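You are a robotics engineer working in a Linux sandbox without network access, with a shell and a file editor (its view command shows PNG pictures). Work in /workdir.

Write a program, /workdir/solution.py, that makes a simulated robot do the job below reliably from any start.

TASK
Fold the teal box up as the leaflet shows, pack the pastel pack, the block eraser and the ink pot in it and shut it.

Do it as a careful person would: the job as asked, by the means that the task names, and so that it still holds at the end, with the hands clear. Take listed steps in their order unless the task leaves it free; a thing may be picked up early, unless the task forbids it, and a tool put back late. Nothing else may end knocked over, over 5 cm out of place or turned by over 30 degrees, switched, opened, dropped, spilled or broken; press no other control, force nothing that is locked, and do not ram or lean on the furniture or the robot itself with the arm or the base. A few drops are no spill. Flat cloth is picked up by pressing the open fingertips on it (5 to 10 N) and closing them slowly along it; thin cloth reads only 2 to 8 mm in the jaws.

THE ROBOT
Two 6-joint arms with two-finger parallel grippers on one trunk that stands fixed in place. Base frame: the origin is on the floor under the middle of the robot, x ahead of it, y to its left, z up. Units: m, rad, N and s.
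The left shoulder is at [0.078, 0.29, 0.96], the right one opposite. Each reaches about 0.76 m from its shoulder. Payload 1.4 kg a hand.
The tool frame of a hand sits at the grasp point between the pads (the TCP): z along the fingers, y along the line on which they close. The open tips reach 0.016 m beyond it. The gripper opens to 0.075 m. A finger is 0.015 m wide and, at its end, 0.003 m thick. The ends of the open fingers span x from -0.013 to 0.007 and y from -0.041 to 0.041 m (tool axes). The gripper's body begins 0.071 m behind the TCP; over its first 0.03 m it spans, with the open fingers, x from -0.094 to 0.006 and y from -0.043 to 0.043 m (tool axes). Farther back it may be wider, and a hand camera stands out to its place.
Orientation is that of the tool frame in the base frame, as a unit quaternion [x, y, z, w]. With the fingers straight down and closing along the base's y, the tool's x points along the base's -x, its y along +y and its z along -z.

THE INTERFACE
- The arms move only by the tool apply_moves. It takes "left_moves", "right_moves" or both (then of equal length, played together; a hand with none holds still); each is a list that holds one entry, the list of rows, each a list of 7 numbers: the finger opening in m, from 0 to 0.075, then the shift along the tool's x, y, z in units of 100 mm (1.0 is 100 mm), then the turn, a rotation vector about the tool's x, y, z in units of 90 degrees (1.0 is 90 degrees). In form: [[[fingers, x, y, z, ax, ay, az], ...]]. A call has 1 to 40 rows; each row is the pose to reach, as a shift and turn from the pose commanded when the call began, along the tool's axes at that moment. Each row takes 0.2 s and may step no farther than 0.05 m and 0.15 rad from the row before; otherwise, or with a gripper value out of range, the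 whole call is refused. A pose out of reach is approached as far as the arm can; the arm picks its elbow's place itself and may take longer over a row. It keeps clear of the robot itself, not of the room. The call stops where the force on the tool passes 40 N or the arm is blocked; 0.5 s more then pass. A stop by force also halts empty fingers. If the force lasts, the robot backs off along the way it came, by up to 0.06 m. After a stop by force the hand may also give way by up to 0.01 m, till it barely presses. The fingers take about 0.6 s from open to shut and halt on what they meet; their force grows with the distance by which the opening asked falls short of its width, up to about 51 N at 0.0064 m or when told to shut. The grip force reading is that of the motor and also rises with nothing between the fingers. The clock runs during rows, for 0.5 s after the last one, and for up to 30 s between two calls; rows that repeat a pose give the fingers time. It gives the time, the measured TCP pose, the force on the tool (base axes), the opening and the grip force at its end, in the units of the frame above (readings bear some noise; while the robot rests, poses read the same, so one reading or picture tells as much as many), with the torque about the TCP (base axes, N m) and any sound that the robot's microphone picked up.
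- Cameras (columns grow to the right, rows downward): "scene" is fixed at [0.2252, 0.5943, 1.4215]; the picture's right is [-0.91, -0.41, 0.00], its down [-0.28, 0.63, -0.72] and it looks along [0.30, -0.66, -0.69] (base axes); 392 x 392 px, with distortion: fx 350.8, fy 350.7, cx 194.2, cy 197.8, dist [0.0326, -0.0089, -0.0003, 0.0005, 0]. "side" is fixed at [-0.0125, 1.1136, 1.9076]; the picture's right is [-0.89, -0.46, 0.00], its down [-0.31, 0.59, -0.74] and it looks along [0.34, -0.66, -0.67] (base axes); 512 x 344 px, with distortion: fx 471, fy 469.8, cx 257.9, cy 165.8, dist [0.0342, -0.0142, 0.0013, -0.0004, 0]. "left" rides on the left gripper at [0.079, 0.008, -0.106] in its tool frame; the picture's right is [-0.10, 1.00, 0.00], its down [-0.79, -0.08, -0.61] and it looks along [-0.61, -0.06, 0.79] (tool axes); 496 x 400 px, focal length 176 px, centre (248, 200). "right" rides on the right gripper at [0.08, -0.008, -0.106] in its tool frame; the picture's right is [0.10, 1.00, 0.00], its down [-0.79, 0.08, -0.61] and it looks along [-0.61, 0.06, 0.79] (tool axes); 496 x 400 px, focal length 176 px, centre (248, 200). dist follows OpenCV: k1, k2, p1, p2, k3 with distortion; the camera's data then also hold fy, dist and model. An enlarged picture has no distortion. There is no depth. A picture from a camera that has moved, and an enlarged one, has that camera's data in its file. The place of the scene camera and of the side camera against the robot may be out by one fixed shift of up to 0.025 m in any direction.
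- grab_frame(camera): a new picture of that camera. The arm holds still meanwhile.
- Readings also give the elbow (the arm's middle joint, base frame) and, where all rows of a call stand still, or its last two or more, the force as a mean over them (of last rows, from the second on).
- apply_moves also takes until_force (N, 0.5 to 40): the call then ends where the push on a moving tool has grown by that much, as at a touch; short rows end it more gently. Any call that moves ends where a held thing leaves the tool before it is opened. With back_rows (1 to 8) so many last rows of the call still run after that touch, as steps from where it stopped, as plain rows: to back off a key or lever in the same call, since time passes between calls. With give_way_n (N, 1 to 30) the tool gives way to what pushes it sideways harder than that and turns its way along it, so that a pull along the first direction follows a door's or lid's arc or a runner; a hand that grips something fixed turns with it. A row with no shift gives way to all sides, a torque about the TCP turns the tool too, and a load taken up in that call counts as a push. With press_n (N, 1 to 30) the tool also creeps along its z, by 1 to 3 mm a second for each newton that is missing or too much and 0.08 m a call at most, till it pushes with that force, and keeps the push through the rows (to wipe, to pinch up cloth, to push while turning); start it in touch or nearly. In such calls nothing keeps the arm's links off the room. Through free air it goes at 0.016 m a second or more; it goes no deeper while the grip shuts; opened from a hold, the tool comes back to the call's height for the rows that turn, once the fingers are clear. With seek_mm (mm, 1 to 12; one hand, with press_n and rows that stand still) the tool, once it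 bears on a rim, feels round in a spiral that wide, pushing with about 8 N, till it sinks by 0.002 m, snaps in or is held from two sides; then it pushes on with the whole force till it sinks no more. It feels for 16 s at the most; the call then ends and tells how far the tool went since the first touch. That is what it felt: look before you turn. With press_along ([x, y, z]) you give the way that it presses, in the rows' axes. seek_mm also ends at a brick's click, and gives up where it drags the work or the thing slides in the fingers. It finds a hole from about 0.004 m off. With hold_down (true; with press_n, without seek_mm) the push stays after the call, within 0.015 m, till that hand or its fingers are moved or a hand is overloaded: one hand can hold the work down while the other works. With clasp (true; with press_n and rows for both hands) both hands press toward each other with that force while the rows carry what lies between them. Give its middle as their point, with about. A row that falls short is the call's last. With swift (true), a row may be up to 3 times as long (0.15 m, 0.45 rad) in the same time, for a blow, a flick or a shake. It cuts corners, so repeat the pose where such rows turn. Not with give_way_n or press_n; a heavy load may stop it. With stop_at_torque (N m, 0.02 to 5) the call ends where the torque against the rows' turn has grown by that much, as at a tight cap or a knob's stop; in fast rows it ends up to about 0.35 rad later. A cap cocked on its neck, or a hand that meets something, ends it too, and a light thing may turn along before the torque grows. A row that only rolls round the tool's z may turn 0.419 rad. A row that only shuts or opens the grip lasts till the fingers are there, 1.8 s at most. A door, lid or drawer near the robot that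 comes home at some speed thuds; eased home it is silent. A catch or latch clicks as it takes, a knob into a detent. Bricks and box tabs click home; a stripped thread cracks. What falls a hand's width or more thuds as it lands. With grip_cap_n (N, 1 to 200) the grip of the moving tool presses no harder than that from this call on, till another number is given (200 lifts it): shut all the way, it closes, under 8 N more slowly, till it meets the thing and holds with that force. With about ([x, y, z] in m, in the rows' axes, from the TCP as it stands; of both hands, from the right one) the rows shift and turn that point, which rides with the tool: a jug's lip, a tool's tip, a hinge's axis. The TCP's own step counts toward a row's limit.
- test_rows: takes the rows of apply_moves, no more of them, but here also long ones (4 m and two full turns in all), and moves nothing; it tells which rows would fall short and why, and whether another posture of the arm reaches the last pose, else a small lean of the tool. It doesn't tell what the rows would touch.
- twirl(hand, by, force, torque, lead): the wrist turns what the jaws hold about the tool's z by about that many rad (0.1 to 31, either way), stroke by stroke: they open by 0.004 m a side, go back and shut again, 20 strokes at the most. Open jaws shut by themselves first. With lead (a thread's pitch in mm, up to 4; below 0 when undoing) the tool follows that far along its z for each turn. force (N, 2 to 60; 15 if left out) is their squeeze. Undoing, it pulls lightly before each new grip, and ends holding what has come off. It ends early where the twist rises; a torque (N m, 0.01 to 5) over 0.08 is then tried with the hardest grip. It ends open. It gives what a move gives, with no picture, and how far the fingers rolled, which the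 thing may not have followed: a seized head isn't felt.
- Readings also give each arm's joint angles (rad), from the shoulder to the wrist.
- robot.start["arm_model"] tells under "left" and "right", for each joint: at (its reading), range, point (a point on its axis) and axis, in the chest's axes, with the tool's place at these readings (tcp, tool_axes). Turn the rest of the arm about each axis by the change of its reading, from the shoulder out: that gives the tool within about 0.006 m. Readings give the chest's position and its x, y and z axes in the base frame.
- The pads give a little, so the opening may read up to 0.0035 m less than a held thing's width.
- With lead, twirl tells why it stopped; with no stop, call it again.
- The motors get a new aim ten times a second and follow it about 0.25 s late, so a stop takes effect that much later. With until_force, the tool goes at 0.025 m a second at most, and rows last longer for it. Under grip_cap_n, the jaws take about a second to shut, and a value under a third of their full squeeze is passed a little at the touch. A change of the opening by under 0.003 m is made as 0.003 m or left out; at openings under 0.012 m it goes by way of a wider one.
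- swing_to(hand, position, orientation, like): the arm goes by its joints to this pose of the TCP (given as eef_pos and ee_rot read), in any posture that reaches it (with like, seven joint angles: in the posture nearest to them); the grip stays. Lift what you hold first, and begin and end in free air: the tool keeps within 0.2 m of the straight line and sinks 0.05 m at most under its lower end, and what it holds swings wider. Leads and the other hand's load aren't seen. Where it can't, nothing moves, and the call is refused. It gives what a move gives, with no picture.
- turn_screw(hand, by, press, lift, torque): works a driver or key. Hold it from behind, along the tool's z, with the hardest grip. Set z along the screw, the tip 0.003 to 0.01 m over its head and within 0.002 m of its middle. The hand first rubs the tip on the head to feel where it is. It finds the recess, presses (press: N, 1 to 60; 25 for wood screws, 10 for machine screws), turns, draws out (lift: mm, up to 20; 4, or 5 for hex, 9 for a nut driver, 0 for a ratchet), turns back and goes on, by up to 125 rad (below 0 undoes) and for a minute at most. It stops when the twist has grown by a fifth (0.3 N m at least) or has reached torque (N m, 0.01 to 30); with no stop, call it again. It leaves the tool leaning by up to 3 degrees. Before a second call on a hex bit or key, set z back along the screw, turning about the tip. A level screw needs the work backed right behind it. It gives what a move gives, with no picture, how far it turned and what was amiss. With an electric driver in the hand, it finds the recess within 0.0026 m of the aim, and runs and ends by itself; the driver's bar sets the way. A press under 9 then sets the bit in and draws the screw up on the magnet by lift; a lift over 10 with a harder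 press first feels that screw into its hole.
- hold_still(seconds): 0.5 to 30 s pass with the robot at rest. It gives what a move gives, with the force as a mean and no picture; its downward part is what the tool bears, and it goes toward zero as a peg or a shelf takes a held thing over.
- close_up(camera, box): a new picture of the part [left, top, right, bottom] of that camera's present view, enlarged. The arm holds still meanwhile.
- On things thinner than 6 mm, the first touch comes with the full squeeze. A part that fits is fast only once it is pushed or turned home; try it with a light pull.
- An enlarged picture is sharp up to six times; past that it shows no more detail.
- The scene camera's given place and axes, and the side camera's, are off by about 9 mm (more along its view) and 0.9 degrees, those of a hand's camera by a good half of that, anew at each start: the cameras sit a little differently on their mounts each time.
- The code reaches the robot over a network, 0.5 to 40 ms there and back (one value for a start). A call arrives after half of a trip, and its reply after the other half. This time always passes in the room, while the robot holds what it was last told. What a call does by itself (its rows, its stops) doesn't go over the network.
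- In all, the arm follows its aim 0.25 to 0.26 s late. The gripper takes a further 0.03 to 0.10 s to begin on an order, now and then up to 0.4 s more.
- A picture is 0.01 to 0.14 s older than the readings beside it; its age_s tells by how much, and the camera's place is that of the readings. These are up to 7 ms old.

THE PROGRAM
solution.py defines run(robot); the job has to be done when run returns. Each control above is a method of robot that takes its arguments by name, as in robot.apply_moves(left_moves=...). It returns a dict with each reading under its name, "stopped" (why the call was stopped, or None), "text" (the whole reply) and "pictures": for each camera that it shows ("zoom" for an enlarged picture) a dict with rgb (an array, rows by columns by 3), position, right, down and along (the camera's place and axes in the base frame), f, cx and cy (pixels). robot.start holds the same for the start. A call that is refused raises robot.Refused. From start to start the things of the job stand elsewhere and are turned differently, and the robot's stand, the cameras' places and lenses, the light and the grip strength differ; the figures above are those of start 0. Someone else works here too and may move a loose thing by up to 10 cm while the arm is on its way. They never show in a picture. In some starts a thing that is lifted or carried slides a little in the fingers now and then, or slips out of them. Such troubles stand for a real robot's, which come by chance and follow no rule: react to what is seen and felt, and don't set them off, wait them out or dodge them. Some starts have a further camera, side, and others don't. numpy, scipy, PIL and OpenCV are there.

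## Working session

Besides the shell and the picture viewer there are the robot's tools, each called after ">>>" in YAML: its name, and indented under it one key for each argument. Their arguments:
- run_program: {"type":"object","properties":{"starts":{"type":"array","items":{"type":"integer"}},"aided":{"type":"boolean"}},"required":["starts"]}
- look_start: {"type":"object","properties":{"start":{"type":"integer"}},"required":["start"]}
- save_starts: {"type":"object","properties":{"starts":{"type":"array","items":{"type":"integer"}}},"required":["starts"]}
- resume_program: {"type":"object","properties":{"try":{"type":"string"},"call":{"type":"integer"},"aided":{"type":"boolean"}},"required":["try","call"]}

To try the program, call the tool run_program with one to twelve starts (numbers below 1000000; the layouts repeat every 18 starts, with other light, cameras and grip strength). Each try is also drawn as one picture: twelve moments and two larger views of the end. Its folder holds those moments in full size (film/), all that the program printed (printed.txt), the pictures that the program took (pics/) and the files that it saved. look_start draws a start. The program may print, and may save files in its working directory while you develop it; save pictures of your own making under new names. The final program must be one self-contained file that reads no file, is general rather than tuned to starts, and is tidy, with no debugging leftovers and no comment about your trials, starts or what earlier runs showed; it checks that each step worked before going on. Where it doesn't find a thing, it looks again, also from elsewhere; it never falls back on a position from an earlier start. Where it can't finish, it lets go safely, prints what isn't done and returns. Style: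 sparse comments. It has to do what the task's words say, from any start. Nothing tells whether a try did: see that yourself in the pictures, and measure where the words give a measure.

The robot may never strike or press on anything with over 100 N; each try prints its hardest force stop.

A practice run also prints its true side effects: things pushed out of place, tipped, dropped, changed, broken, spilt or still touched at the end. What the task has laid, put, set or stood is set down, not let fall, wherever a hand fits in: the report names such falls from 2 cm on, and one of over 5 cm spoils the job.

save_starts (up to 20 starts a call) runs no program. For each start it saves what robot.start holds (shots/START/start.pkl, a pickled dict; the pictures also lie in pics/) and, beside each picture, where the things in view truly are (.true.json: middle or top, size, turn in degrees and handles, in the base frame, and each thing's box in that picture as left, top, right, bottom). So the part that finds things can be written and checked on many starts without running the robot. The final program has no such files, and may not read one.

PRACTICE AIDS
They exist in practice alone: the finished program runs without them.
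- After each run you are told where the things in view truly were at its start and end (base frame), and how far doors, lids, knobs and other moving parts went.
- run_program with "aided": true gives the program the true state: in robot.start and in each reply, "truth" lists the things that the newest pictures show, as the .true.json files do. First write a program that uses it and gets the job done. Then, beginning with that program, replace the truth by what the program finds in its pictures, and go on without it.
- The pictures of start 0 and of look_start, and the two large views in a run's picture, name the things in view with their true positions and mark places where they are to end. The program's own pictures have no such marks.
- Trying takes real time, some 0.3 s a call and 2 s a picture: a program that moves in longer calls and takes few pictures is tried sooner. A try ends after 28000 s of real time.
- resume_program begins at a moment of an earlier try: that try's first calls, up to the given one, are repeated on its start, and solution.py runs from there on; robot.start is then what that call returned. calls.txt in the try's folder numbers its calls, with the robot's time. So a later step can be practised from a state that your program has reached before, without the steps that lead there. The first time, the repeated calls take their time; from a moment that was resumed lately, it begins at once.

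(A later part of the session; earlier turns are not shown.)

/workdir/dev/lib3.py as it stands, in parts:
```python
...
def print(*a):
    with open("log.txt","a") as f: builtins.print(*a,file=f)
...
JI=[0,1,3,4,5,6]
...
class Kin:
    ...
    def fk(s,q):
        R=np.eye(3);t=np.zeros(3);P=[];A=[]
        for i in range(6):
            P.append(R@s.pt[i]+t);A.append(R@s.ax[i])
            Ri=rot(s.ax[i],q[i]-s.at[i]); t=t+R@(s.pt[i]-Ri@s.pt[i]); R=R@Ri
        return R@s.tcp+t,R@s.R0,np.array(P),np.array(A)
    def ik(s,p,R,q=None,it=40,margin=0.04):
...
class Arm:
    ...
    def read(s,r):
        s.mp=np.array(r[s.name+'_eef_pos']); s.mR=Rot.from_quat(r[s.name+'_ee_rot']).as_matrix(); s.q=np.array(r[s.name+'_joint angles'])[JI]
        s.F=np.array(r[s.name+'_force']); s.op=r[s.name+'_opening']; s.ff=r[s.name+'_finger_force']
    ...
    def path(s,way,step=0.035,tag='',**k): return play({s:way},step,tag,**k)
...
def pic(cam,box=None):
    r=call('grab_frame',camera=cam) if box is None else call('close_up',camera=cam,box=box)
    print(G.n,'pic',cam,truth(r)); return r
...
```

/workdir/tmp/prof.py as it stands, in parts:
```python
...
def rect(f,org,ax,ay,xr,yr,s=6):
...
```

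View /workdir/tmp/a.png

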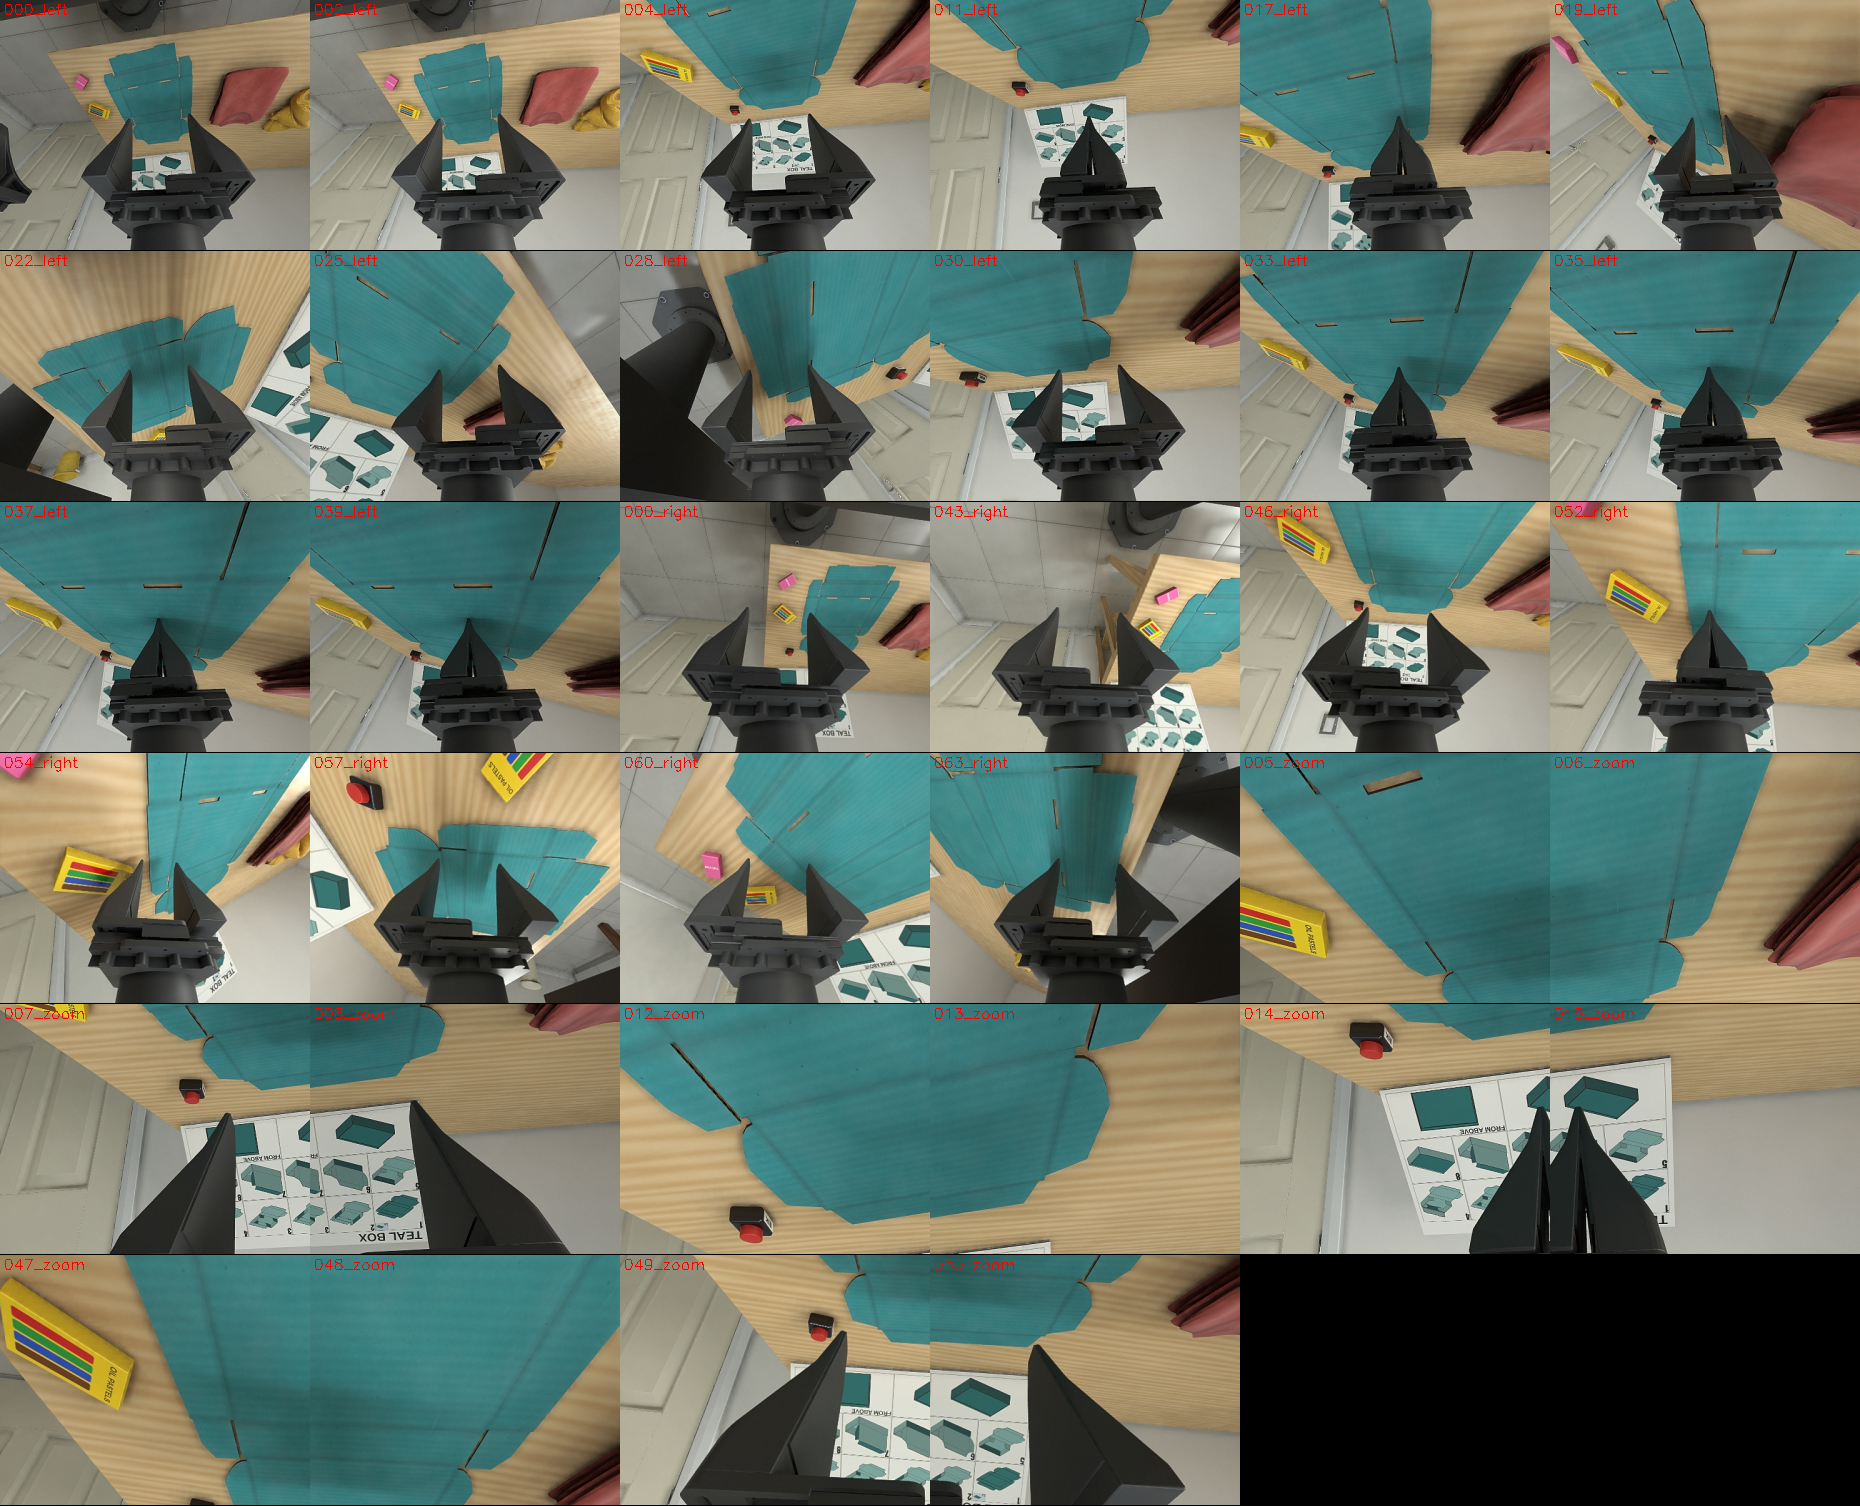

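```bash
cd /workdir && ls runs/023_start*/data.pkl; cat tmp/top.py | head -40; python - <<'EOF'
import json,glob,numpy as np
# truth: panel centres & pivots in box frame
acc={}
for f in glob.glob('shots/*/pics/*.true.json'):
    T={t['name']:t for t in json.load(open(f))['things']}
    if 'teal box' not in T: continue
    b=T['teal box']
    pv=[t for t in T.values() if 'pivot' in t]
    y=np.radians(b['yaw']+90); R=np.array([[np.cos(y),np.sin(y)],[-np.sin(y),np.cos(y)]])
    for n,t in T.items():
        if 'pivot' in t:
            acc.setdefault(n,[]).append(np.r_[R@(np.array(t['centre'][:2])-b['centre'][:2]),R@(np.array(t['pivot'][:2])-b['centre'][:2])])
for n,a in acc.items(): print(n,len(a),np.round(np.mean(a,0)*1e3,1))
EOF
```

```text
runs/023_start17/data.pkl
import cv2,pickle,numpy as np
def top(c,xr=(0.1,0.95),yr=(-0.35,0.55),s=420):
    Y,X=np.meshgrid(np.arange(yr[1],yr[0],-1/s),np.arange(xr[1],xr[0],-1/s))
    P=np.stack([X,Y,np.full_like(X,0.741)],-1)-c['position']
    z=P@c['along']; a=P@c['right']/z; b=P@c['down']/z
    if 'dist' in c:
        r2=a*a+b*b; k=1+c['dist'][0]*r2+c['dist'][1]*r2*r2; a*=k;b*=k
    u=c['cx']+c['f']*a; v=c['cy']+c.get('fy',c['f'])*b
    return cv2.remap(c['rgb'][...,::-1].copy(),u.astype('f4'),v.astype('f4'),cv2.INTER_LINEAR)
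ims=[]
for s in range(18):
    d=pickle.load(open(f'shots/{s}/start.pkl','rb'))
    A=np.stack([top(d['pictures'][k]) for k in d['pictures']]).astype(float)
    val=A.max(-1); sat=(A.max(-1)-A.min(-1))/(val+10)
    w=np.array([1.0 if k in('scene','side') else 1.3 for k in d['pictures']])[:,None,None]
    i=np.argmax(np.minimum(sat,0.3)*w*(val>45),0)
    o=np.take_along_axis(A,i[None,...,None],0)[0].astype('u1').copy()
    for x in np.arange(0.2,0.95,0.1): cv2.line(o,(0,int((0.95-x)*420)),(400,int((0.95-x)*420)),(255,255,255) if abs(x-0.4)>0.01 else (0,0,255),1)
    for y in np.arange(-0.3,0.55,0.1): cv2.line(o,(int((0.55-y)*420),0),(int((0.55-y)*420),400),(255,255,255) if abs(y)>0.01 else (0,0,255),1)
    cv2.putText(o,str(s),(5,25),0,0.9,(0,255,255),2); ims.append(o)
while len(ims)%5: ims.append(np.zeros_like(o))
cv2.imwrite('tmp/a.png',np.vstack([np.hstack(ims[i:i+5]) for i in range(0,len(ims),5)]))
teal box right front ear 68 [ -87.8 -123.2  -60.5 -124. ]
teal box right side 72 [  -0.  -123.3   -0.  -101.5]
teal box front wall 72 [-85.7  -0.3 -64.1  -0.1]
teal box wall top 60 [-1.106e+02 -2.000e-01 -1.071e+02 -1.000e-01]
teal box inner wall 56 [-135.    -0.3 -113.8   -0.2]
teal box right back ear 60 [  85.  -123.    60.7 -123.8]
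teal box right lid wing 20 [ 168.8 -112.8  166.2  -96.9]
teal box back wall 72 [85.7 -0.  64.1 -0. ]
teal box left front ear 64 [-87.9 122.7 -60.7 123.8]
teal box left side 68 [-0.000e+00  1.230e+02  1.000e-01  1.015e+02]
teal box lid 40 [ 1.662e+02 -1.000e-01  1.070e+02  0.000e+00]
teal box left lid wing 32 [169.  112.4 166.4  96.6]
teal box lid flap 12 [242.1  -1.5 224.7  -1. ]
teal box left back ear 68 [ 84.9 123.   60.6 123.7]
```

```bash
cd /workdir && cat > dev/vis.py <<'EOF'
import numpy as np, cv2
from scipy.spatial.transform import Rotation as Rot
from scipy.ndimage import map_coordinates
HALF=0.0015
def mirrored(half): return half+[(u,-v) for u,v in half[::-1]]
def blank():
    parts={
     'floor':(None,None,mirrored([(-64,101.5),(64,101.5)])),
     'front':('floor',(-64,0,0,1),mirrored([(-107.3,103),(-64,103)])),
     'top':('front',(-107.3,0,0,1),mirrored([(-113.7,100),(-107.3,100)])),
     'inner':('top',(-113.7,0,0,1),mirrored([(-154,99),(-113.7,99)])),
     'back':('floor',(64,0,0,-1),mirrored([(64,103),(107.3,103)])),
     'lid':('back',(107.3,0,0,-1),mirrored([(107.3,97),(225.5,97)])),
     'flap':('lid',(225.5,0,0,-1),mirrored([(225.5,94),(257.5,85)]))}
    for s,n in((1,'L'),(-1,'R')):
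        for name,parent,hinge,poly in [
          ('side','floor',(0,101.5,1,0),[(-60.5,101.5),(-60.5,145),(60.5,145),(60.5,101.5)]),
          ('fear','side'+n,(-60.5,0,0,1),[(-60.5,104),(-115,104),(-115,133),(-105,142),(-60.5,142)]),
          ('bear','side'+n,(60.5,0,0,-1),[(60.5,104),(60.5,142),(99,142),(109,133),(109,104)]),
          ('wing','lid',(0,97,1,0),[(113,97),(116,110),(125,122),(140,129),(212,129),(222,97)])]:
            u,v,a,b=hinge
            parts[name+n]=(parent,(u,s*v,s*a,b),[(x,s*y) for x,y in poly])
    return parts
class Blank:
    def __init__(s,parts=None,gap=0.004):
        s.parts=parts or blank(); s.names=list(s.parts); s.poly=[]
        for k,(_,_,p) in s.parts.items():
            p=np.array(p)/1e3; q=np.roll(p,-1,0)
            s.poly.append(p if (p[:,0]*q[:,1]-p[:,1]*q[:,0]).sum()>0 else p[::-1])
        pts=[]
        for i,k in enumerate(s.names):
            hinges=[h for n,(par,h,_) in s.parts.items() if h and k in(n,par)]
            for a,b in zip(s.poly[i],np.roll(s.poly[i],-1,0)):
                L=np.linalg.norm(b-a); d=(b-a)/L; n=max(1,int(L/gap))
                cut=not any(abs(d[0]*h[3]-d[1]*h[2])<0.01 and abs((a[0]-h[0]/1e3)*h[3]-(a[1]-h[1]/1e3)*h[2])<1e-4 for h in hinges)
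                pts+=[[*(a+(b-a)*(j+0.5)/n),*d,i,cut] for j in range(n)]
        pts=np.array(pts); z=np.zeros((len(pts),1))
        s.p=np.c_[pts[:,:2],z]; s.d=np.c_[pts[:,2:4],z]; s.owner=pts[:,4].astype(int); s.cut=pts[:,5]>0
    def frames(s,angles):
        out={}
        for k,(parent,h,_) in s.parts.items():
            T=np.eye(4)
            if parent:
                R=Rot.from_rotvec(np.radians(angles.get(k,0))*np.array([h[2],h[3],0.])).as_matrix(); c=np.array([h[0],h[1],0])/1e3
                T[:3,:3]=R; T[:3,3]=c-R@c; T=out[parent]@T
            else: T[2,3]=HALF
            out[k]=T
        return np.array(list(out.values()))
    def hits(s,F,rays,skip):
        depth=np.full(len(rays),np.inf)
        for i,(T,p) in enumerate(zip(F,s.poly)):
            R,t=T[:3,:3],T[:3,3]; n=R[:,2]*-np.sign(R[:,2]@t)
            k=(t@n+HALF)/np.minimum(rays@n,-1e-9); x=(rays*k[:,None]-t)@R[:,:2]
            e=np.roll(p,-1,0)-p; N=np.c_[-e[:,1],e[:,0]]
            ok=(x@N.T>=(N*p).sum(1)).all(1)&(k>0)&(skip!=i)
            depth[ok]=np.minimum(depth[ok],k[ok])
        return depth
    def outline(s,T,angles,f):
        F=T@s.frames(angles); R=F[s.owner,:3,:3]
        P=np.einsum('nij,nj->ni',R,s.p)+F[s.owner,:3,3]; D=np.einsum('nij,nj->ni',R,s.d); N=R[:,:,2]
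        out=np.cross(D,N); dist=np.linalg.norm(P,axis=1); ray=P/dist[:,None]
        facing=-(N*ray).sum(1); W=np.cross(D,ray); W/=np.linalg.norm(W,axis=1)[:,None]+1e-9; W*=np.sign((W*out).sum(1))[:,None]
        shift=HALF*np.where(s.cut[:,None],N*np.sign(facing)[:,None],W); P=P+shift; px=dist[:,None]/f
        seen=(s.hits(F,P-1.5*px*W,s.owner)>1-0.001/dist)&(P[:,2]>0.02)&(abs(facing)>0.08)
        behind=s.hits(F,P+2*px*W,s.owner)
        strip=s.cut&(-(out*ray).sum(1)*2*HALF>0.7*px[:,0])&(behind>1+0.002/dist)
        keep=np.flatnonzero(seen&(strip|np.isinf(behind)))
        local=s.p[keep]+np.einsum('nji,nj->ni',R[keep],shift[keep])
        return s.owner[keep],local,P[keep],W[keep]
class View:
    def __init__(s,pic):
        s.rgb=pic['rgb']; s.f=pic['f']; s.c=np.array([pic['cx'],pic['cy']])-0.5
        s.fy=pic.get('fy',s.f); s.dist=pic.get('dist',[0,0])
        s.R=Rot.from_matrix(np.array([pic['right'],pic['down'],pic['along']]).T).as_matrix(); s.p=np.array(pic['position'])
        x=cv2.GaussianBlur(s.rgb.astype('f4'),(0,0),0.6); r,g,b=x[...,0],x[...,1],x[...,2]; mean=x.mean(2)
        s.lin=(g+b)/2-r; s.teal=s.lin/(mean+20)
        level=np.median(mean[s.teal>0.35]) if (s.teal>0.35).sum()>50 else 100
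        dull=(abs(s.teal)<0.17)|(mean<0.36*level)
        s.blocked=cv2.dilate(cv2.morphologyEx(dull.astype('u1'),cv2.MORPH_OPEN,np.ones((5,5))),np.ones((5,5)))>0
    def px(s,P):
        x=P[...,:2]/np.maximum(P[...,2:],1e-3); r2=np.minimum((x*x).sum(-1,keepdims=True),1)
        return x*(1+s.dist[0]*r2+s.dist[1]*r2*r2)*[s.f,s.fy]+s.c
    def edges(s,P,W,reach):
        u=s.px(P); n=s.px(P+1e-4*W)-u; n/=np.linalg.norm(n,axis=1)[:,None]+1e-12
        h,w=s.teal.shape; i=np.clip(np.round(u).astype(int),0,[w-1,h-1])
        usable=(u>3).all(1)&(u<[w-4,h-4]).all(1)&~s.blocked[i[:,1],i[:,0]]
        t=np.arange(-reach-2,reach+2.1,0.5); q=(u[:,None]+t[None,:,None]*n[:,None]).transpose(2,0,1)[::-1]
        teal,lin=(map_coordinates(a,q,order=1,mode='nearest') for a in(s.teal,s.lin))
        drop=lin[:,3:-5]-lin[:,5:-3]
        good=(teal[:,:-8]>0.3)&(teal[:,1:-7]-teal[:,7:-1]>0.25)&(map_coordinates(s.blocked,q[:,:,4:-4],order=0,mode='nearest')==0)
        good[:,1:-1]&=(drop[:,1:-1]>=drop[:,:-2])&(drop[:,1:-1]>drop[:,2:]); good[:,[0,-1]]=False
        j=np.argmin(np.where(good,abs(t[4:-4]),1e3),1).clip(1,drop.shape[1]-2); k=np.arange(len(j))
        a,b,c=drop[k,j-1],drop[k,j],drop[k,j+1]
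        off=t[4:-4][j]+0.25*np.clip((c-a)/np.maximum(2*b-a-c,1e-6),-1,1)
        return u,n,off,usable,usable&good[k,j]
def pose(R,p):
    T=np.eye(4); T[:3,:3]=R; T[:3,3]=p; return T
def fit(model,view,T,angles,free=(),reaches=(30,20,12,8,5,3,3),prior=(0.03,0.15)):
    angles=dict(angles); T0=T; x=np.zeros(6+len(free)); pivot=np.array([0,0,0.0])
    a0=np.array([angles.get(k,0.) for k in free]); wp=1/np.r_[[prior[0]]*3,[prior[1]]*3,[20]*len(free)]
    def state(x):
        return pose(Rot.from_rotvec(x[3:6]).as_matrix(),x[:3])@T0,{**angles,**dict(zip(free,a0+x[6:]))}
    for reach in reaches:
        own,loc,P,W=model.outline(*state(x),view.f)
        u,n,off,usable,found=view.edges(P,W,reach)
        own,loc,n,goal=own[found],np.c_[loc[found],np.ones(found.sum())],n[found],(u+off[:,None]*n)[found]
        def res(x):
            T,a=state(x); F=T@model.frames(a)
            return ((view.px(np.einsum('nij,nj->ni',F[own,:3],loc))-goal)*n).sum(1)
        for _ in range(3):
            r=res(x); J=np.array([(res(x+e)-r)/e.sum() for e in np.diag(1e-3/wp)]).T
            w=0.3/(1+(r/max(0.7,reach/4))**2)**2/max(0.7,reach/4)**2
            H=J.T@(J*w[:,None])+np.diag(wp**2)
            x=x-np.linalg.solve(H,J.T@(w*r)+wp**2*x)
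    r=res(x)
    return *state(x),dict(n=int(usable.sum()),ok=int((abs(r)<1.5).sum()),rms=float(np.sqrt(np.mean(np.minimum(r,1.5)**2))) if len(r) else 9,cov=np.linalg.inv(H))
def draw(model,view,T,angles,k=2):
    im=cv2.resize(view.rgb[...,::-1].copy(),None,fx=k,fy=k,interpolation=cv2.INTER_CUBIC)
    own,loc,P,W=model.outline(T,angles,view.f); u,n,off,usable,found=view.edges(P,W,3)
    for p,a,b,o in zip(u,usable,found,off):
        if abs(p).max()<2000: cv2.circle(im,tuple(np.round(((p+0.5)*k-0.5)*16).astype(int).tolist()),20,(0,255,255) if b and abs(o)<1.5 else (0,0,255) if a else (255,0,255),-1,cv2.LINE_AA,4)
    return im
def rz(d): return Rot.from_euler('z',d,degrees=True).as_matrix()
EOF
cat > tmp/v1.py <<'EOF'
import sys,pickle,time; sys.path.insert(0,'dev')
from vis import *
np.set_printoptions(precision=3,suppress=True,linewidth=200)
D=pickle.load(open('runs/023_start17/data.pkl','rb'))['data']
M=Blank(); ims=[]; rect=[]
for d in D:
    if d['box']: continue
    v=View(d['pic']); Tb=pose(rz(d['yaw']),d['c']); Tc=pose(v.R,v.p)
    t=time.time(); T,_,i=fit(M,v,np.linalg.inv(Tc)@Tb,{})
    C=Tb@np.linalg.inv(T)
    print(d['arm'],d['tag'],i['n'],i['ok'],'%.2f'%i['rms'],'dp',(C[:3,3]-v.p)*1e3,'dR',np.degrees(Rot.from_matrix(C[:3,:3]@v.R.T).as_rotvec()),'%.2fs'%(time.time()-t))
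    ims.append(cv2.resize(draw(M,v,T,{}),None,fx=0.4,fy=0.4,interpolation=cv2.INTER_AREA))
    U,V_=np.meshgrid(np.arange(-170,270,0.25),np.arange(160,-160,-0.25)); P=np.stack([U/1e3,V_/1e3,U*0+0.003],-1)@T[:3,:3].T+T[:3,3]
    q=v.px(P).astype('f4'); im=cv2.remap(v.rgb[...,::-1].astype('f4'),q[...,0],q[...,1],cv2.INTER_CUBIC)
    w=cv2.remap((~v.blocked).astype('f4'),q[...,0],q[...,1],cv2.INTER_LINEAR)*(P[...,2]>0.02)*(abs(np.linalg.inv(T)[2,3])/np.maximum(P[...,2],0.02)**3)**2*(i['ok']>0.6*i['n'])
    rect.append((im*w[...,None],w))
im=(sum(a for a,b in rect)/(sum(b for a,b in rect)[...,None]+1e-9)).clip(0,255).astype('u1')
for p in M.poly: cv2.polylines(im,[np.round(np.c_[(p[:,0]*1e3+170)*4,(160-p[:,1]*1e3)*4]).astype('i4')],True,(0,0,255),1)
cv2.imwrite('tmp/b.png',im)
while len(ims)%5: ims.append(ims[0]*0)
cv2.imwrite('tmp/a.png',np.vstack([np.hstack(ims[i:i+5]) for i in range(0,len(ims),5)]))
EOF
python tmp/v1.py
```

```text
left start 291 257 0.74 dp [7.123 5.408 6.65 ] dR [-0.256  2.903 -0.37 ] 0.08s
left free 250 205 0.85 dp [-0.044  8.19   0.018] dR [-0.127  2.657 -0.504] 0.08s
left free 183 116 0.88 dp [-4.433 -0.342  3.939] dR [ 0.972  3.404 -0.478] 0.07s
left free 169 129 0.84 dp [2.848 4.603 3.601] dR [-0.811  2.842 -0.986] 0.08s
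left free 204 173 0.52 dp [3.458 0.179 4.621] dR [-1.512  2.112 -0.598] 0.08s
left free 224 145 0.96 dp [-0.307  7.723 -5.168] dR [-0.499  1.807 -0.752] 0.08s
left free 184 129 0.73 dp [1.706 2.26  2.283] dR [-0.483  2.131 -0.677] 0.08s
left free 156 112 0.90 dp [ 7.194 13.997  0.844] dR [ 1.371  2.495 -0.462] 0.09s
left free 153 99 1.09 dp [-3.182 -0.207  1.951] dR [-0.458  2.625 -1.096] 0.07s
left free 213 156 0.71 dp [-0.232  4.257  3.203] dR [-0.26   2.388 -0.175] 0.09s
left touch 203 146 0.67 dp [0.927 5.072 3.177] dR [-0.389  2.165 -0.453] 0.09s
left press 200 147 0.66 dp [3.705 4.485 4.94 ] dR [-0.951  1.354 -0.364] 0.09s
left press y 203 150 0.91 dp [5.066 0.731 7.879] dR [-1.207  0.692 -0.797] 0.08s
right start 197 55 1.19 dp [  4.54  -38.642  -5.339] dR [ 4.705  2.04  -2.895] 0.08s
right free 231 202 0.81 dp [-2.298  8.732 -4.063] dR [ 3.74  -0.789 -4.081] 0.08s
right free 142 112 0.85 dp [-0.666  4.652 -5.738] dR [ 1.831 -1.355 -5.521] 0.08s
right free 216 174 0.83 dp [-8.225  3.239  0.685] dR [ 1.518  0.487 -5.148] 0.08s
right free 263 189 0.85 dp [ -9.414  -0.855 -12.903] dR [ 3.003  0.327 -5.523] 0.08s
right free 126 92 0.71 dp [ -0.069  -4.904 -14.07 ] dR [ 1.575 -3.055 -4.92 ] 0.08s
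right free 188 149 0.71 dp [ -8.125   2.718 -11.041] dR [ 3.137  0.625 -5.409] 0.08s
right free 171 148 0.81 dp [ 1.018  9.959 -1.688] dR [ 1.596 -0.426 -4.268] 0.08s
right touch 155 143 0.72 dp [-0.662  8.101 -2.035] dR [ 2.076 -0.48  -4.474] 0.08s
right press 153 139 0.69 dp [ 3.452 10.164  0.478] dR [ 3.567 -1.106 -4.725] 0.08s
right press y 152 138 0.76 dp [ 3.611  5.876 -1.693] dR [ 2.477 -0.806 -4.981] 0.09s
```

View /workdir/tmp/b.png

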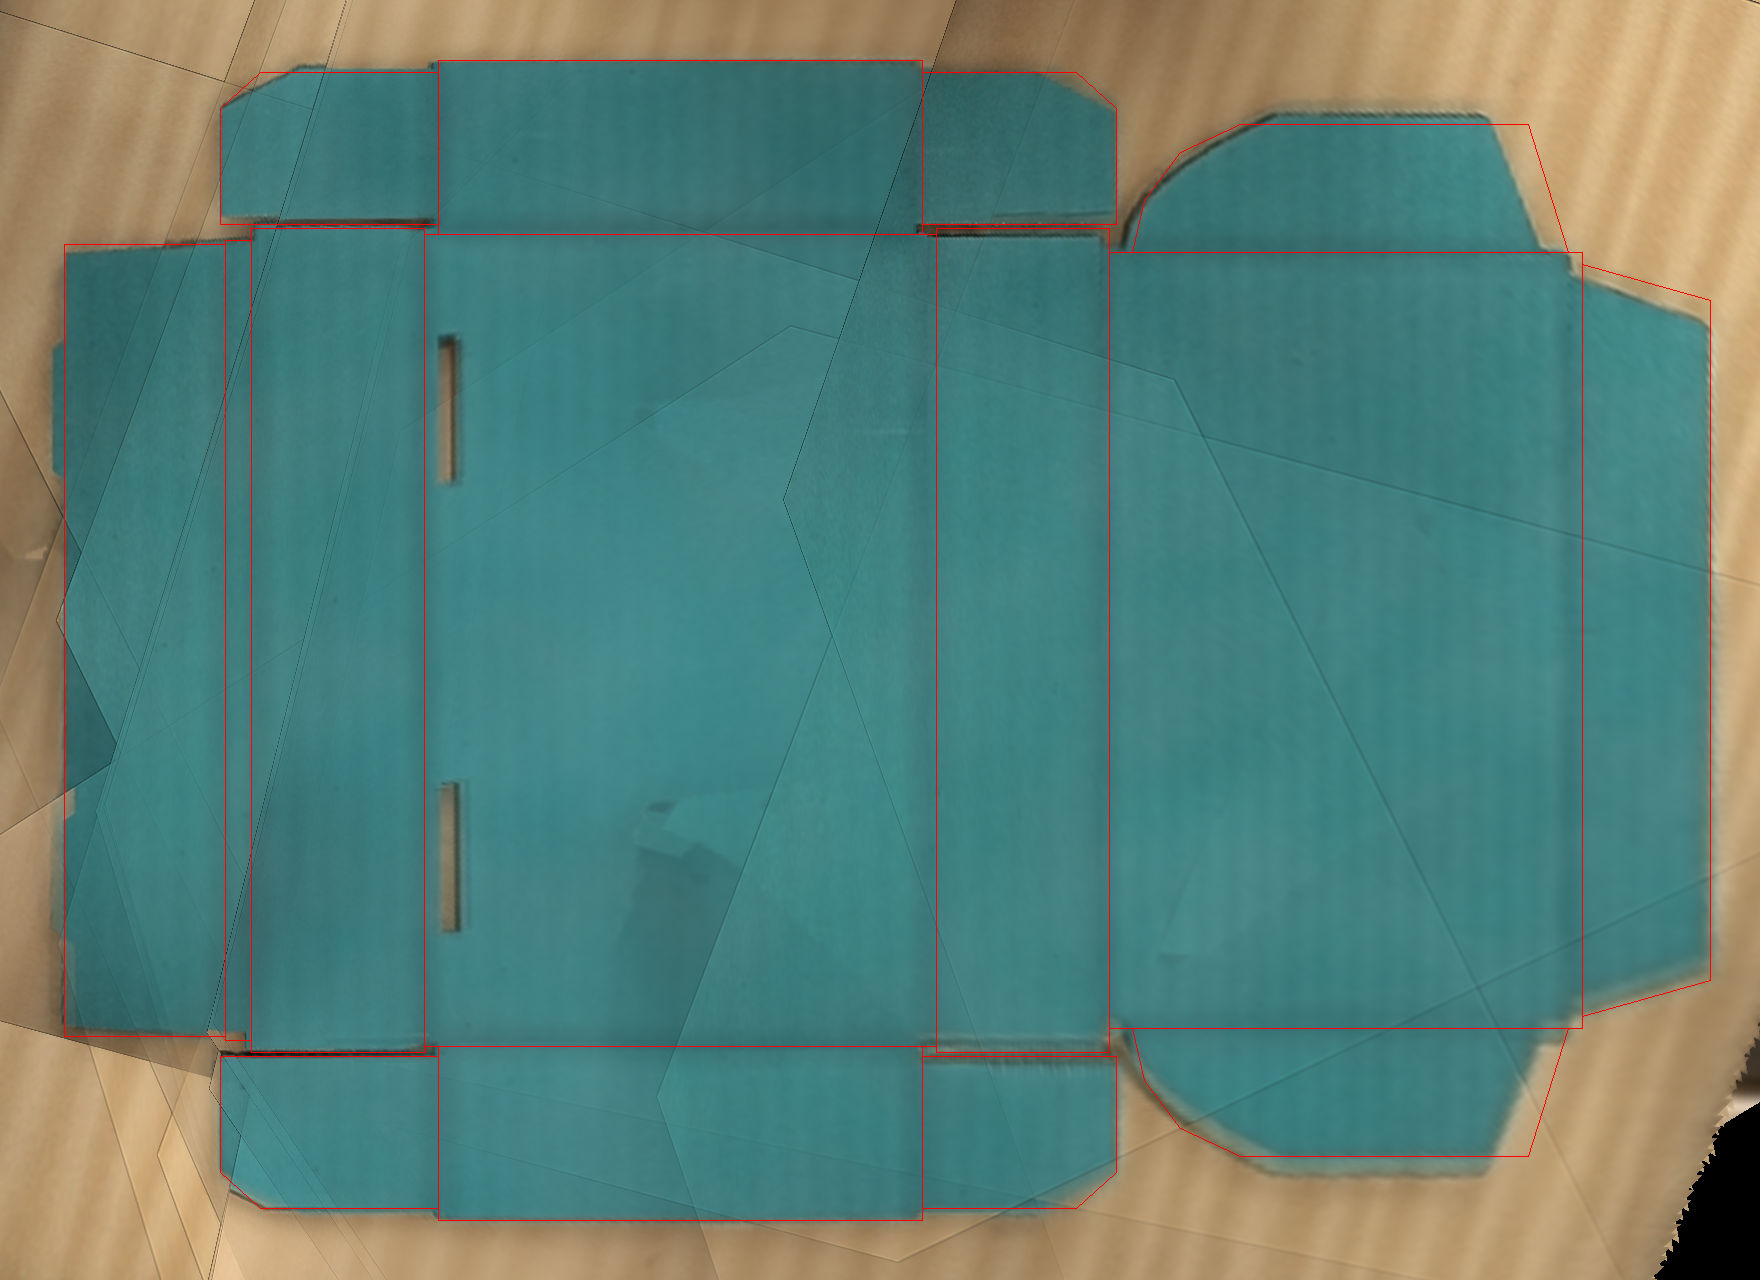

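```bash
cd /workdir && python - <<'EOF'
s=open('dev/vis.py').read()
a=s.index('def blank():'); b=s.index('class Blank:')
s=s[:a]+'''def blank():
    parts={
     'floor':(None,None,mirrored([(-64,101.5),(64,101.5)])),
     'front':('floor',(-64,0,0,1),mirrored([(-107.3,102),(-64,102)])),
     'top':('front',(-107.3,0,0,1),mirrored([(-113.7,98.5),(-107.3,98.5)])),
     'inner':('top',(-113.7,0,0,1),mirrored([(-153.5,98),(-113.7,98)])),
     'back':('floor',(64,0,0,-1),mirrored([(64,101.5),(107.3,101.5)])),
     'lid':('back',(107.3,0,0,-1),mirrored([(107.3,97),(225,97)])),
     'flap':('lid',(225,0,0,-1),mirrored([(225,91),(257,80.5)]))}
    for s,n in((1,'L'),(-1,'R')):
        for name,parent,hinge,poly in [
          ('side','floor',(0,101.5,1,0),[(-60.5,101.5),(-60.5,145),(60.5,145),(60.5,101.5)]),
          ('fear','side'+n,(-60.5,0,0,1),[(-60.5,104.5),(-115,104.5),(-115,133),(-95,143),(-60.5,143)]),
          ('bear','side'+n,(60.5,0,0,-1),[(60.5,104.5),(60.5,143),(90,143),(108.5,133),(108.5,104.5)]),
          ('tab','inner',(-153.5,0,0,1),[(-153.5,39),(-157,41),(-157,72),(-153.5,74)]),
          ('wing','lid',(0,97,1,0),[(110.7,97),(113.7,106.7),(120,114.5),(133,124),(149,131.5),(201,131.5),(215,97)])]:
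            u,v,a,b=hinge
            parts[name+n]=(parent,(u,s*v,s*a,b),[(x,s*y) for x,y in poly])
    return parts
SLOT=np.array([(-60,37.5),(-60,74.5),(-55.3,74.5),(-55.3,37.5)])/1e3
'''+s[b:]
a=s.index('        pts=[]\n'); b=s.index('    def frames')
s=s[:a]+'''        pts=[]; s.seg=[]
        for i,poly,kind in [(i,p,1) for i,p in enumerate(s.poly)]+[(0,SLOT,2),(0,SLOT[::-1]*[1,-1],2)]:
            k=s.names[i]; joined=[s.poly[j] for j,n in enumerate(s.names) if s.parts[n][0]==k or s.parts[k][0]==n]
            for a,b in zip(poly,np.roll(poly,-1,0)):
                L=np.linalg.norm(b-a); d=(b-a)/L; n=max(1,int(L/gap))
                for j in range(n):
                    p=a+(b-a)*(j+0.5)/n; crease=any(inside(p+2e-4*np.array([d[1],-d[0]]),q) for q in joined)
                    pts.append([*p,*d,i,0 if crease else kind]); s.seg.append((k,tuple(np.round(a*1e3,1)),tuple(np.round(b*1e3,1))))
        pts=np.array(pts); z=np.zeros((len(pts),1))
        s.p=np.c_[pts[:,:2],z]; s.d=np.c_[pts[:,2:4],z]; s.owner=pts[:,4].astype(int); s.cut=pts[:,5]>0; s.slot=pts[:,5]==2
'''+s[b:]
s=s.replace('''            e=np.roll(p,-1,0)-p; N=np.c_[-e[:,1],e[:,0]]
            ok=(x@N.T>=(N*p).sum(1)).all(1)&(k>0)&(skip!=i)''','''            ok=inside(x,p)&(k>0)&(skip!=i)''')
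s=s.replace('class Blank:','''def inside(x,p):
    e=np.roll(p,-1,0)-p; N=np.c_[-e[:,1],e[:,0]]
    return (x@N.T>=(N*p).sum(1)).all(-1)
class Blank:''')
s=s.replace("        local=s.p[keep]","        s.keep=keep\n        local=s.p[keep]")
open('dev/vis.py','w').write(s)
EOF
cat > tmp/v2.py <<'EOF'
import sys,pickle,time,json,glob; sys.path.insert(0,'dev')
from vis import *
np.set_printoptions(precision=3,suppress=True,linewidth=200)
M=Blank(); acc={}
items=[]
for s in (0,15,17):
    b=[t for t in json.load(open(f'shots/{s}/pics/000_left.true.json'))['things'] if t['name']=='teal box'][0]
    for f in sorted(glob.glob(f'runs/023_start{s}/pics/*_left.json')+glob.glob(f'runs/023_start{s}/pics/*_right.json')):
        p=json.load(open(f)); p['rgb']=cv2.imread(f[:-4]+'png')[...,::-1]; items.append((p,b))
good=0
for p,b in items:
    v=View(p); Tb=pose(rz(b['yaw']+90),[*b['centre'][:2],0.74]); Tc=pose(v.R,v.p)
    T,_,i=fit(M,v,np.linalg.inv(Tc)@Tb,{})
    if i['ok']<0.65*i['n']: print('bad',i['n'],i['ok']); continue
    good+=1
    own,loc,P,W=M.outline(T,{},v.f); u,n,off,us,fo=v.edges(P,W,4)
    out=np.cross(M.d[M.keep],[0,0,1])@T[:3,:3].T
    g=((v.px(P+1e-3*out)-u)*n).sum(1)
    for k,o,gg,f in zip(M.keep,off,g,fo):
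        if f and gg>0.5:
            nm,a,b_=M.seg[k]; key=(nm.rstrip('LR'),)+tuple(sorted([(float(a[0]),abs(float(a[1]))),(float(b_[0]),abs(float(b_[1])))]))
            acc.setdefault(key,[]).append(o/gg)
print(good,len(items))
for k,a in acc.items(): print(k,len(a),'%.2f +- %.2f'%(np.median(a),np.std(a)))
EOF
python tmp/v2.py
```

```text
68 68
('front', (-107.3, 102.0), (-107.3, 102.0)) 45 0.03 +- 1.05
('top', (-113.7, 98.5), (-107.3, 98.5)) 41 0.63 +- 0.76
('inner', (-153.5, 98.0), (-113.7, 98.0)) 325 -0.06 +- 0.96
('inner', (-153.5, 98.0), (-153.5, 98.0)) 859 0.39 +- 0.85
('side', (-60.5, 145.0), (60.5, 145.0)) 1873 -0.13 +- 0.27
('side', (-60.5, 101.5), (-60.5, 145.0)) 54 1.21 +- 0.99
('fear', (-95.0, 143.0), (-60.5, 143.0)) 469 0.13 +- 0.24
('fear', (-115.0, 133.0), (-95.0, 143.0)) 200 0.39 +- 0.35
('fear', (-115.0, 104.5), (-115.0, 133.0)) 264 0.31 +- 0.51
('fear', (-115.0, 104.5), (-60.5, 104.5)) 328 -0.70 +- 0.65
('tab', (-157.0, 72.0), (-153.5, 74.0)) 35 -0.05 +- 0.31
('tab', (-157.0, 41.0), (-157.0, 72.0)) 252 -0.37 +- 0.34
('tab', (-157.0, 41.0), (-153.5, 39.0)) 30 0.12 +- 1.06
('lid', (107.3, 97.0), (225.0, 97.0)) 75 0.36 +- 1.78
('side', (60.5, 101.5), (60.5, 145.0)) 51 -0.48 +- 1.39
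('bear', (60.5, 143.0), (90.0, 143.0)) 379 -0.34 +- 0.33
('wing', (149.0, 131.5), (201.0, 131.5)) 485 0.20 +- 0.28
('wing', (133.0, 124.0), (149.0, 131.5)) 226 -0.22 +- 0.78
('wing', (120.0, 114.5), (133.0, 124.0)) 267 -0.69 +- 1.06
('wing', (113.7, 106.7), (120.0, 114.5)) 124 -1.28 +- 1.29
('floor', (-55.3, 37.5), (-55.3, 74.5)) 787 0.05 +- 0.55
('floor', (-60.0, 74.5), (-55.3, 74.5)) 84 -0.05 +- 0.77
('floor', (-60.0, 37.5), (-60.0, 74.5)) 730 0.09 +- 0.32
('floor', (-60.0, 37.5), (-55.3, 37.5)) 84 0.35 +- 1.00
('back', (107.3, 101.5), (107.3, 101.5)) 19 -2.18 +- 0.31
('back', (64.0, 101.5), (107.3, 101.5)) 197 0.00 +- 0.51
('flap', (225.0, 91.0), (257.0, 80.5)) 109 -0.11 +- 0.29
('bear', (108.5, 104.5), (108.5, 133.0)) 146 0.04 +- 0.37
('bear', (90.0, 143.0), (108.5, 133.0)) 188 -0.39 +- 0.75
('bear', (60.5, 104.5), (108.5, 104.5)) 251 -0.68 +- 0.35
('wing', (110.7, 97.0), (113.7, 106.7)) 53 0.21 +- 0.82
('front', (-107.3, 102.0), (-64.0, 102.0)) 159 0.52 +- 0.47
('floor', (-64.0, 101.5), (64.0, 101.5)) 30 0.41 +- 0.67
('lid', (225.0, 97.0), (225.0, 97.0)) 16 -2.27 +- 2.83
('flap', (257.0, 80.5), (257.0, 80.5)) 134 -0.11 +- 0.35
('wing', (201.0, 131.5), (215.0, 97.0)) 54 0.33 +- 0.19
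('top', (-113.7, 98.5), (-113.7, 98.5)) 2 -0.24 +- 0.24
```

```bash
cd /workdir && sed -i 's/(-107.3,102),(-64,102)/(-107.3,102.5),(-64,102.5)/; s/(-153.5,98),(-113.7,98)/(-153.8,98),(-113.7,98)/; s/(-153.5,0,0,1),\[(-153.5,39),(-157,41),(-157,72),(-153.5,74)\]/(-153.8,0,0,1),[(-153.8,39),(-156.8,41),(-156.8,72),(-153.8,74)]/; s/104\.5/105/g; s/(113.7,106.7),(120,114.5),(133,124)/(114,105.5),(121,114.3),(133,123.7)/' dev/vis.py && cat > tmp/v3.py <<'EOF'
import sys,pickle,time,json,glob; sys.path.insert(0,'dev')
from vis import *
import lib3
from lib3 import Kin,JI
from scipy.optimize import least_squares
np.set_printoptions(precision=2,suppress=True,linewidth=200)
M=Blank(); out={}
for s in (0,15,17):
    st=pickle.load(open(f'shots/{s}/start.pkl','rb'))
    b=[t for t in json.load(open(f'shots/{s}/pics/000_left.true.json'))['things'] if t['name']=='teal box'][0]
    Tb=pose(rz(b['yaw']+90),[*b['centre'][:2],0.74])
    for h in('left','right'):
        K=Kin(st['arm_model'][h],np.array(st['chest position']))
        v0=View(st['pictures'][h]); X=np.linalg.inv(pose(Rot.from_quat(st[h+'_ee_rot']).as_matrix(),st[h+'_eef_pos']))@pose(v0.R,v0.p)
        rows=[]
        for f in sorted(glob.glob(f'runs/023_start{s}/pics/*_{h}.json')):
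            p=json.load(open(f)); p['rgb']=cv2.imread(f[:-4]+'png')[...,::-1]; v=View(p); Tc=pose(v.R,v.p)
            T,_,i=fit(M,v,np.linalg.inv(Tc)@Tb,{})
            if i['ok']<0.75*i['n']: continue
            Tt=Tc@np.linalg.inv(X); q,e=K.ik(Tt[:3,3],Tt[:3,:3],margin=0)
            rows.append((q,Tt,Tb@np.linalg.inv(T),i))
        out[s,h]=(K,X,rows)
pickle.dump(out,open('tmp/cal.pkl','wb'))
EOF
python tmp/v3.py; cat > tmp/v4.py <<'EOF'
import sys,pickle; sys.path.insert(0,'dev')
from vis import *
from scipy.optimize import least_squares
np.set_printoptions(precision=1,suppress=True,linewidth=200)
out=pickle.load(open('tmp/cal.pkl','rb'))
for (s,h),(K,X,rows) in out.items():
    def pred(x,q):
        p,R,P,A=K.fk(q); g=np.array([0,0,-1.])
        tau=(np.cross(A,p-0.08*R[:,2]-P)@g)
        p,R,_,_=K.fk(q+x[:6]+tau*np.r_[0,x[12],x[13],x[14],x[14],0]); return pose(R,p)@X@pose(Rot.from_rotvec(x[9:12]).as_matrix(),x[6:9])
    def err(x):
        o=[]
        for q,Tt,C,i in rows:
            Pd=pred(x,q); tip=np.linalg.inv(X)@[0,0,0.016,1]
            o.append(np.r_[(C@tip-Pd@tip)[:3]*1e3,np.degrees(Rot.from_matrix(C[:3,:3]@Pd[:3,:3].T).as_rotvec())])
        return np.array(o)
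    sd=np.r_[[0.05]*6,[0.004]*3,[0.008]*3,[0.05,0.05,0.3]]
    r=least_squares(lambda x:np.r_[(err(x)/[1,1,1,.4,.4,.4]).ravel(),x/sd],np.zeros(15),loss='soft_l1')
    x=r.x; print(s,h,'dq deg',np.degrees(x[:6]),'cam mm',x[6:9]*1e3,'deg',np.degrees(x[9:12]),'sag',x[12:]*100)
    e=err(x); print(' rms',np.sqrt((e**2).mean(0)),' raw',np.sqrt((err(x*0)**2).mean(0)))
    if s==17: print(np.c_[e,err(x*0)])
EOF
python tmp/v4.py
```

```text
0 left dq deg [ 0.896 -2.028  2.695 -4.552  0.253  0.258] cam mm [-6.216 -3.003 -4.757] deg [-0.424  0.078  0.176] sag [-0.8    4.966  6.056]
 rms [2.615 3.193 2.28  0.598 0.57  0.257]  raw [ 5.102 10.944  4.592  1.394  3.893  0.594]
0 right dq deg [-0.346  0.249 -1.677  1.012  0.726 -0.107] cam mm [-2.897  2.83   7.864] deg [ 0.066 -0.04   0.042] sag [-2.797 14.24  14.99 ]
 rms [3.636 1.539 1.634 0.556 0.238 0.235]  raw [8.08  8.481 3.515 1.4   0.391 0.498]
15 left dq deg [-0.254  0.99  -1.689  1.536  0.34   0.618] cam mm [-0.741  1.765 -1.659] deg [-0.031  0.09   0.076] sag [-2.626  6.892  5.133]
 rms [2.693 2.967 2.267 0.47  0.433 0.197]  raw [3.565 3.635 3.428 0.807 1.09  0.887]
15 right dq deg [-0.108  0.101 -0.173 -1.158 -0.754 -3.623] cam mm [4.622 1.101 9.57 ] deg [ 0.267 -0.096 -0.313] sag [-0.312  6.257 16.861]
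 rms [1.523 1.019 2.56  0.382 0.415 0.3  ]  raw [ 7.695  5.301 10.865  0.969  1.168  3.51 ]
17 left dq deg [-1.22   0.941 -1.495  1.564 -1.445 -1.602] cam mm [-2.326  0.991 -0.129] deg [ 0.504 -0.123  0.026] sag [-1.962  8.024  2.272]
 rms [2.649 4.643 2.444 0.444 0.518 0.212]  raw [3.849 5.828 3.979 0.727 2.313 0.835]
[[ 3.488  5.316  0.098 -0.123  0.041 -0.055 -0.035  6.799  0.782 -0.701  2.655 -0.523]
 [ 3.457  5.019  0.016 -0.089  0.05  -0.047 -0.067  6.503  0.698 -0.667  2.664 -0.515]
 [ 0.837  1.757 -0.33  -0.646 -0.127 -0.069 -3.961  6.362 -5.477 -0.009  2.777 -0.96 ]
 [-2.207 -5.35   0.039 -0.362  0.077 -0.188 -7.393  0.4   -6.803  0.157  2.846 -1.186]
 [-1.145 -1.207  1.977  0.687  0.331  0.028 -4.781  0.39   1.584 -0.183  2.573 -0.591]
 [-0.025 -5.213 -0.91  -0.184  1.147 -0.192 -1.082 -4.212  1.909 -1.578  1.775 -0.743]
 [ 1.194  1.172 -1.531 -0.42  -0.113  0.05  -4.734  6.49  -5.285 -0.445  1.988 -0.568]
 [ 0.385 -0.098 -0.171  0.874  0.321 -0.543 -1.407  0.325  0.899 -0.613  2.371 -0.956]
 [ 3.056 10.659 -2.472 -0.222 -0.087 -0.257  0.658 15.808 -5.02   1.066  2.008 -0.742]
 [-0.157 -7.141  0.207 -0.137  0.292 -0.294 -6.067 -2.667 -4.374 -0.423  2.632 -1.282]
 [-1.207  1.207 -0.254  0.39   0.677  0.11  -4.306  3.439 -0.728 -0.186  2.55  -0.807]
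 [-1.072  0.752  0.636  0.45   0.532  0.168 -3.65   2.871  0.218 -0.141  2.323 -0.752]
 [ 3.008 -0.47   4.119 -0.092 -0.265  0.238  0.574  1.514  3.797 -0.706  1.516 -0.681]
 [ 6.683 -4.446  7.265 -0.562 -1.132 -0.029  4.377 -2.632  7.077 -1.218  0.636 -0.941]]
17 right dq deg [-0.036 -0.633  2.053 -2.79  -0.249  4.756] cam mm [-3.149  2.725  2.162] deg [-0.885  0.286  0.565] sag [ 0.915  1.181 -3.276]
 rms [2.747 2.386 2.087 0.497 0.397 0.285]  raw [5.044 3.566 4.773 2.685 0.947 4.814]
[[ 0.437 -1.908  0.19   0.692  0.126  0.007  7.79   1.327 -6.117  2.041 -1.366 -5.079]
 [-4.137  0.954  0.391 -0.548  0.72   0.062  1.601  5.298 -1.806  3.427 -0.512 -3.955]
 [-1.222 -3.18   0.55  -0.219  0.129 -0.301  4.544 -0.599 -3.594  1.883 -1.237 -5.214]
 [ 0.646 -0.683 -0.594 -0.094 -0.068  0.142  3.627 -0.803 -1.466  1.92   0.848 -4.441]
 [-3.565 -3.822 -3.747  0.353 -0.161 -0.351 -3.565  3.768 -9.301  3.087 -0.023 -5.068]
 [-2.326 -0.729 -1.81   0.335 -0.475  0.166  2.002 -3.189 -6.331  1.035 -1.996 -4.908]
 [ 0.353  1.689 -1.751 -0.162  0.122 -0.57  -1.718  7.143 -7.046  2.958  0.555 -5.212]
 [-1.132  0.388 -0.257 -0.182 -0.059  0.22   2.977  0.99  -1.773  2.556 -0.188 -4.487]
 [-0.6    0.867  0.14  -0.199 -0.152  0.226  3.224  1.183 -0.961  2.561 -0.268 -4.47 ]
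 [ 4.777  5.255  4.887  1.239 -0.764 -0.096  8.574  5.547  3.768  3.969 -0.867 -4.809]
 [ 4.594 -0.989  1.652  0.106 -0.553 -0.44   8.392 -0.744  0.58   2.823 -0.585 -5.141]]
```

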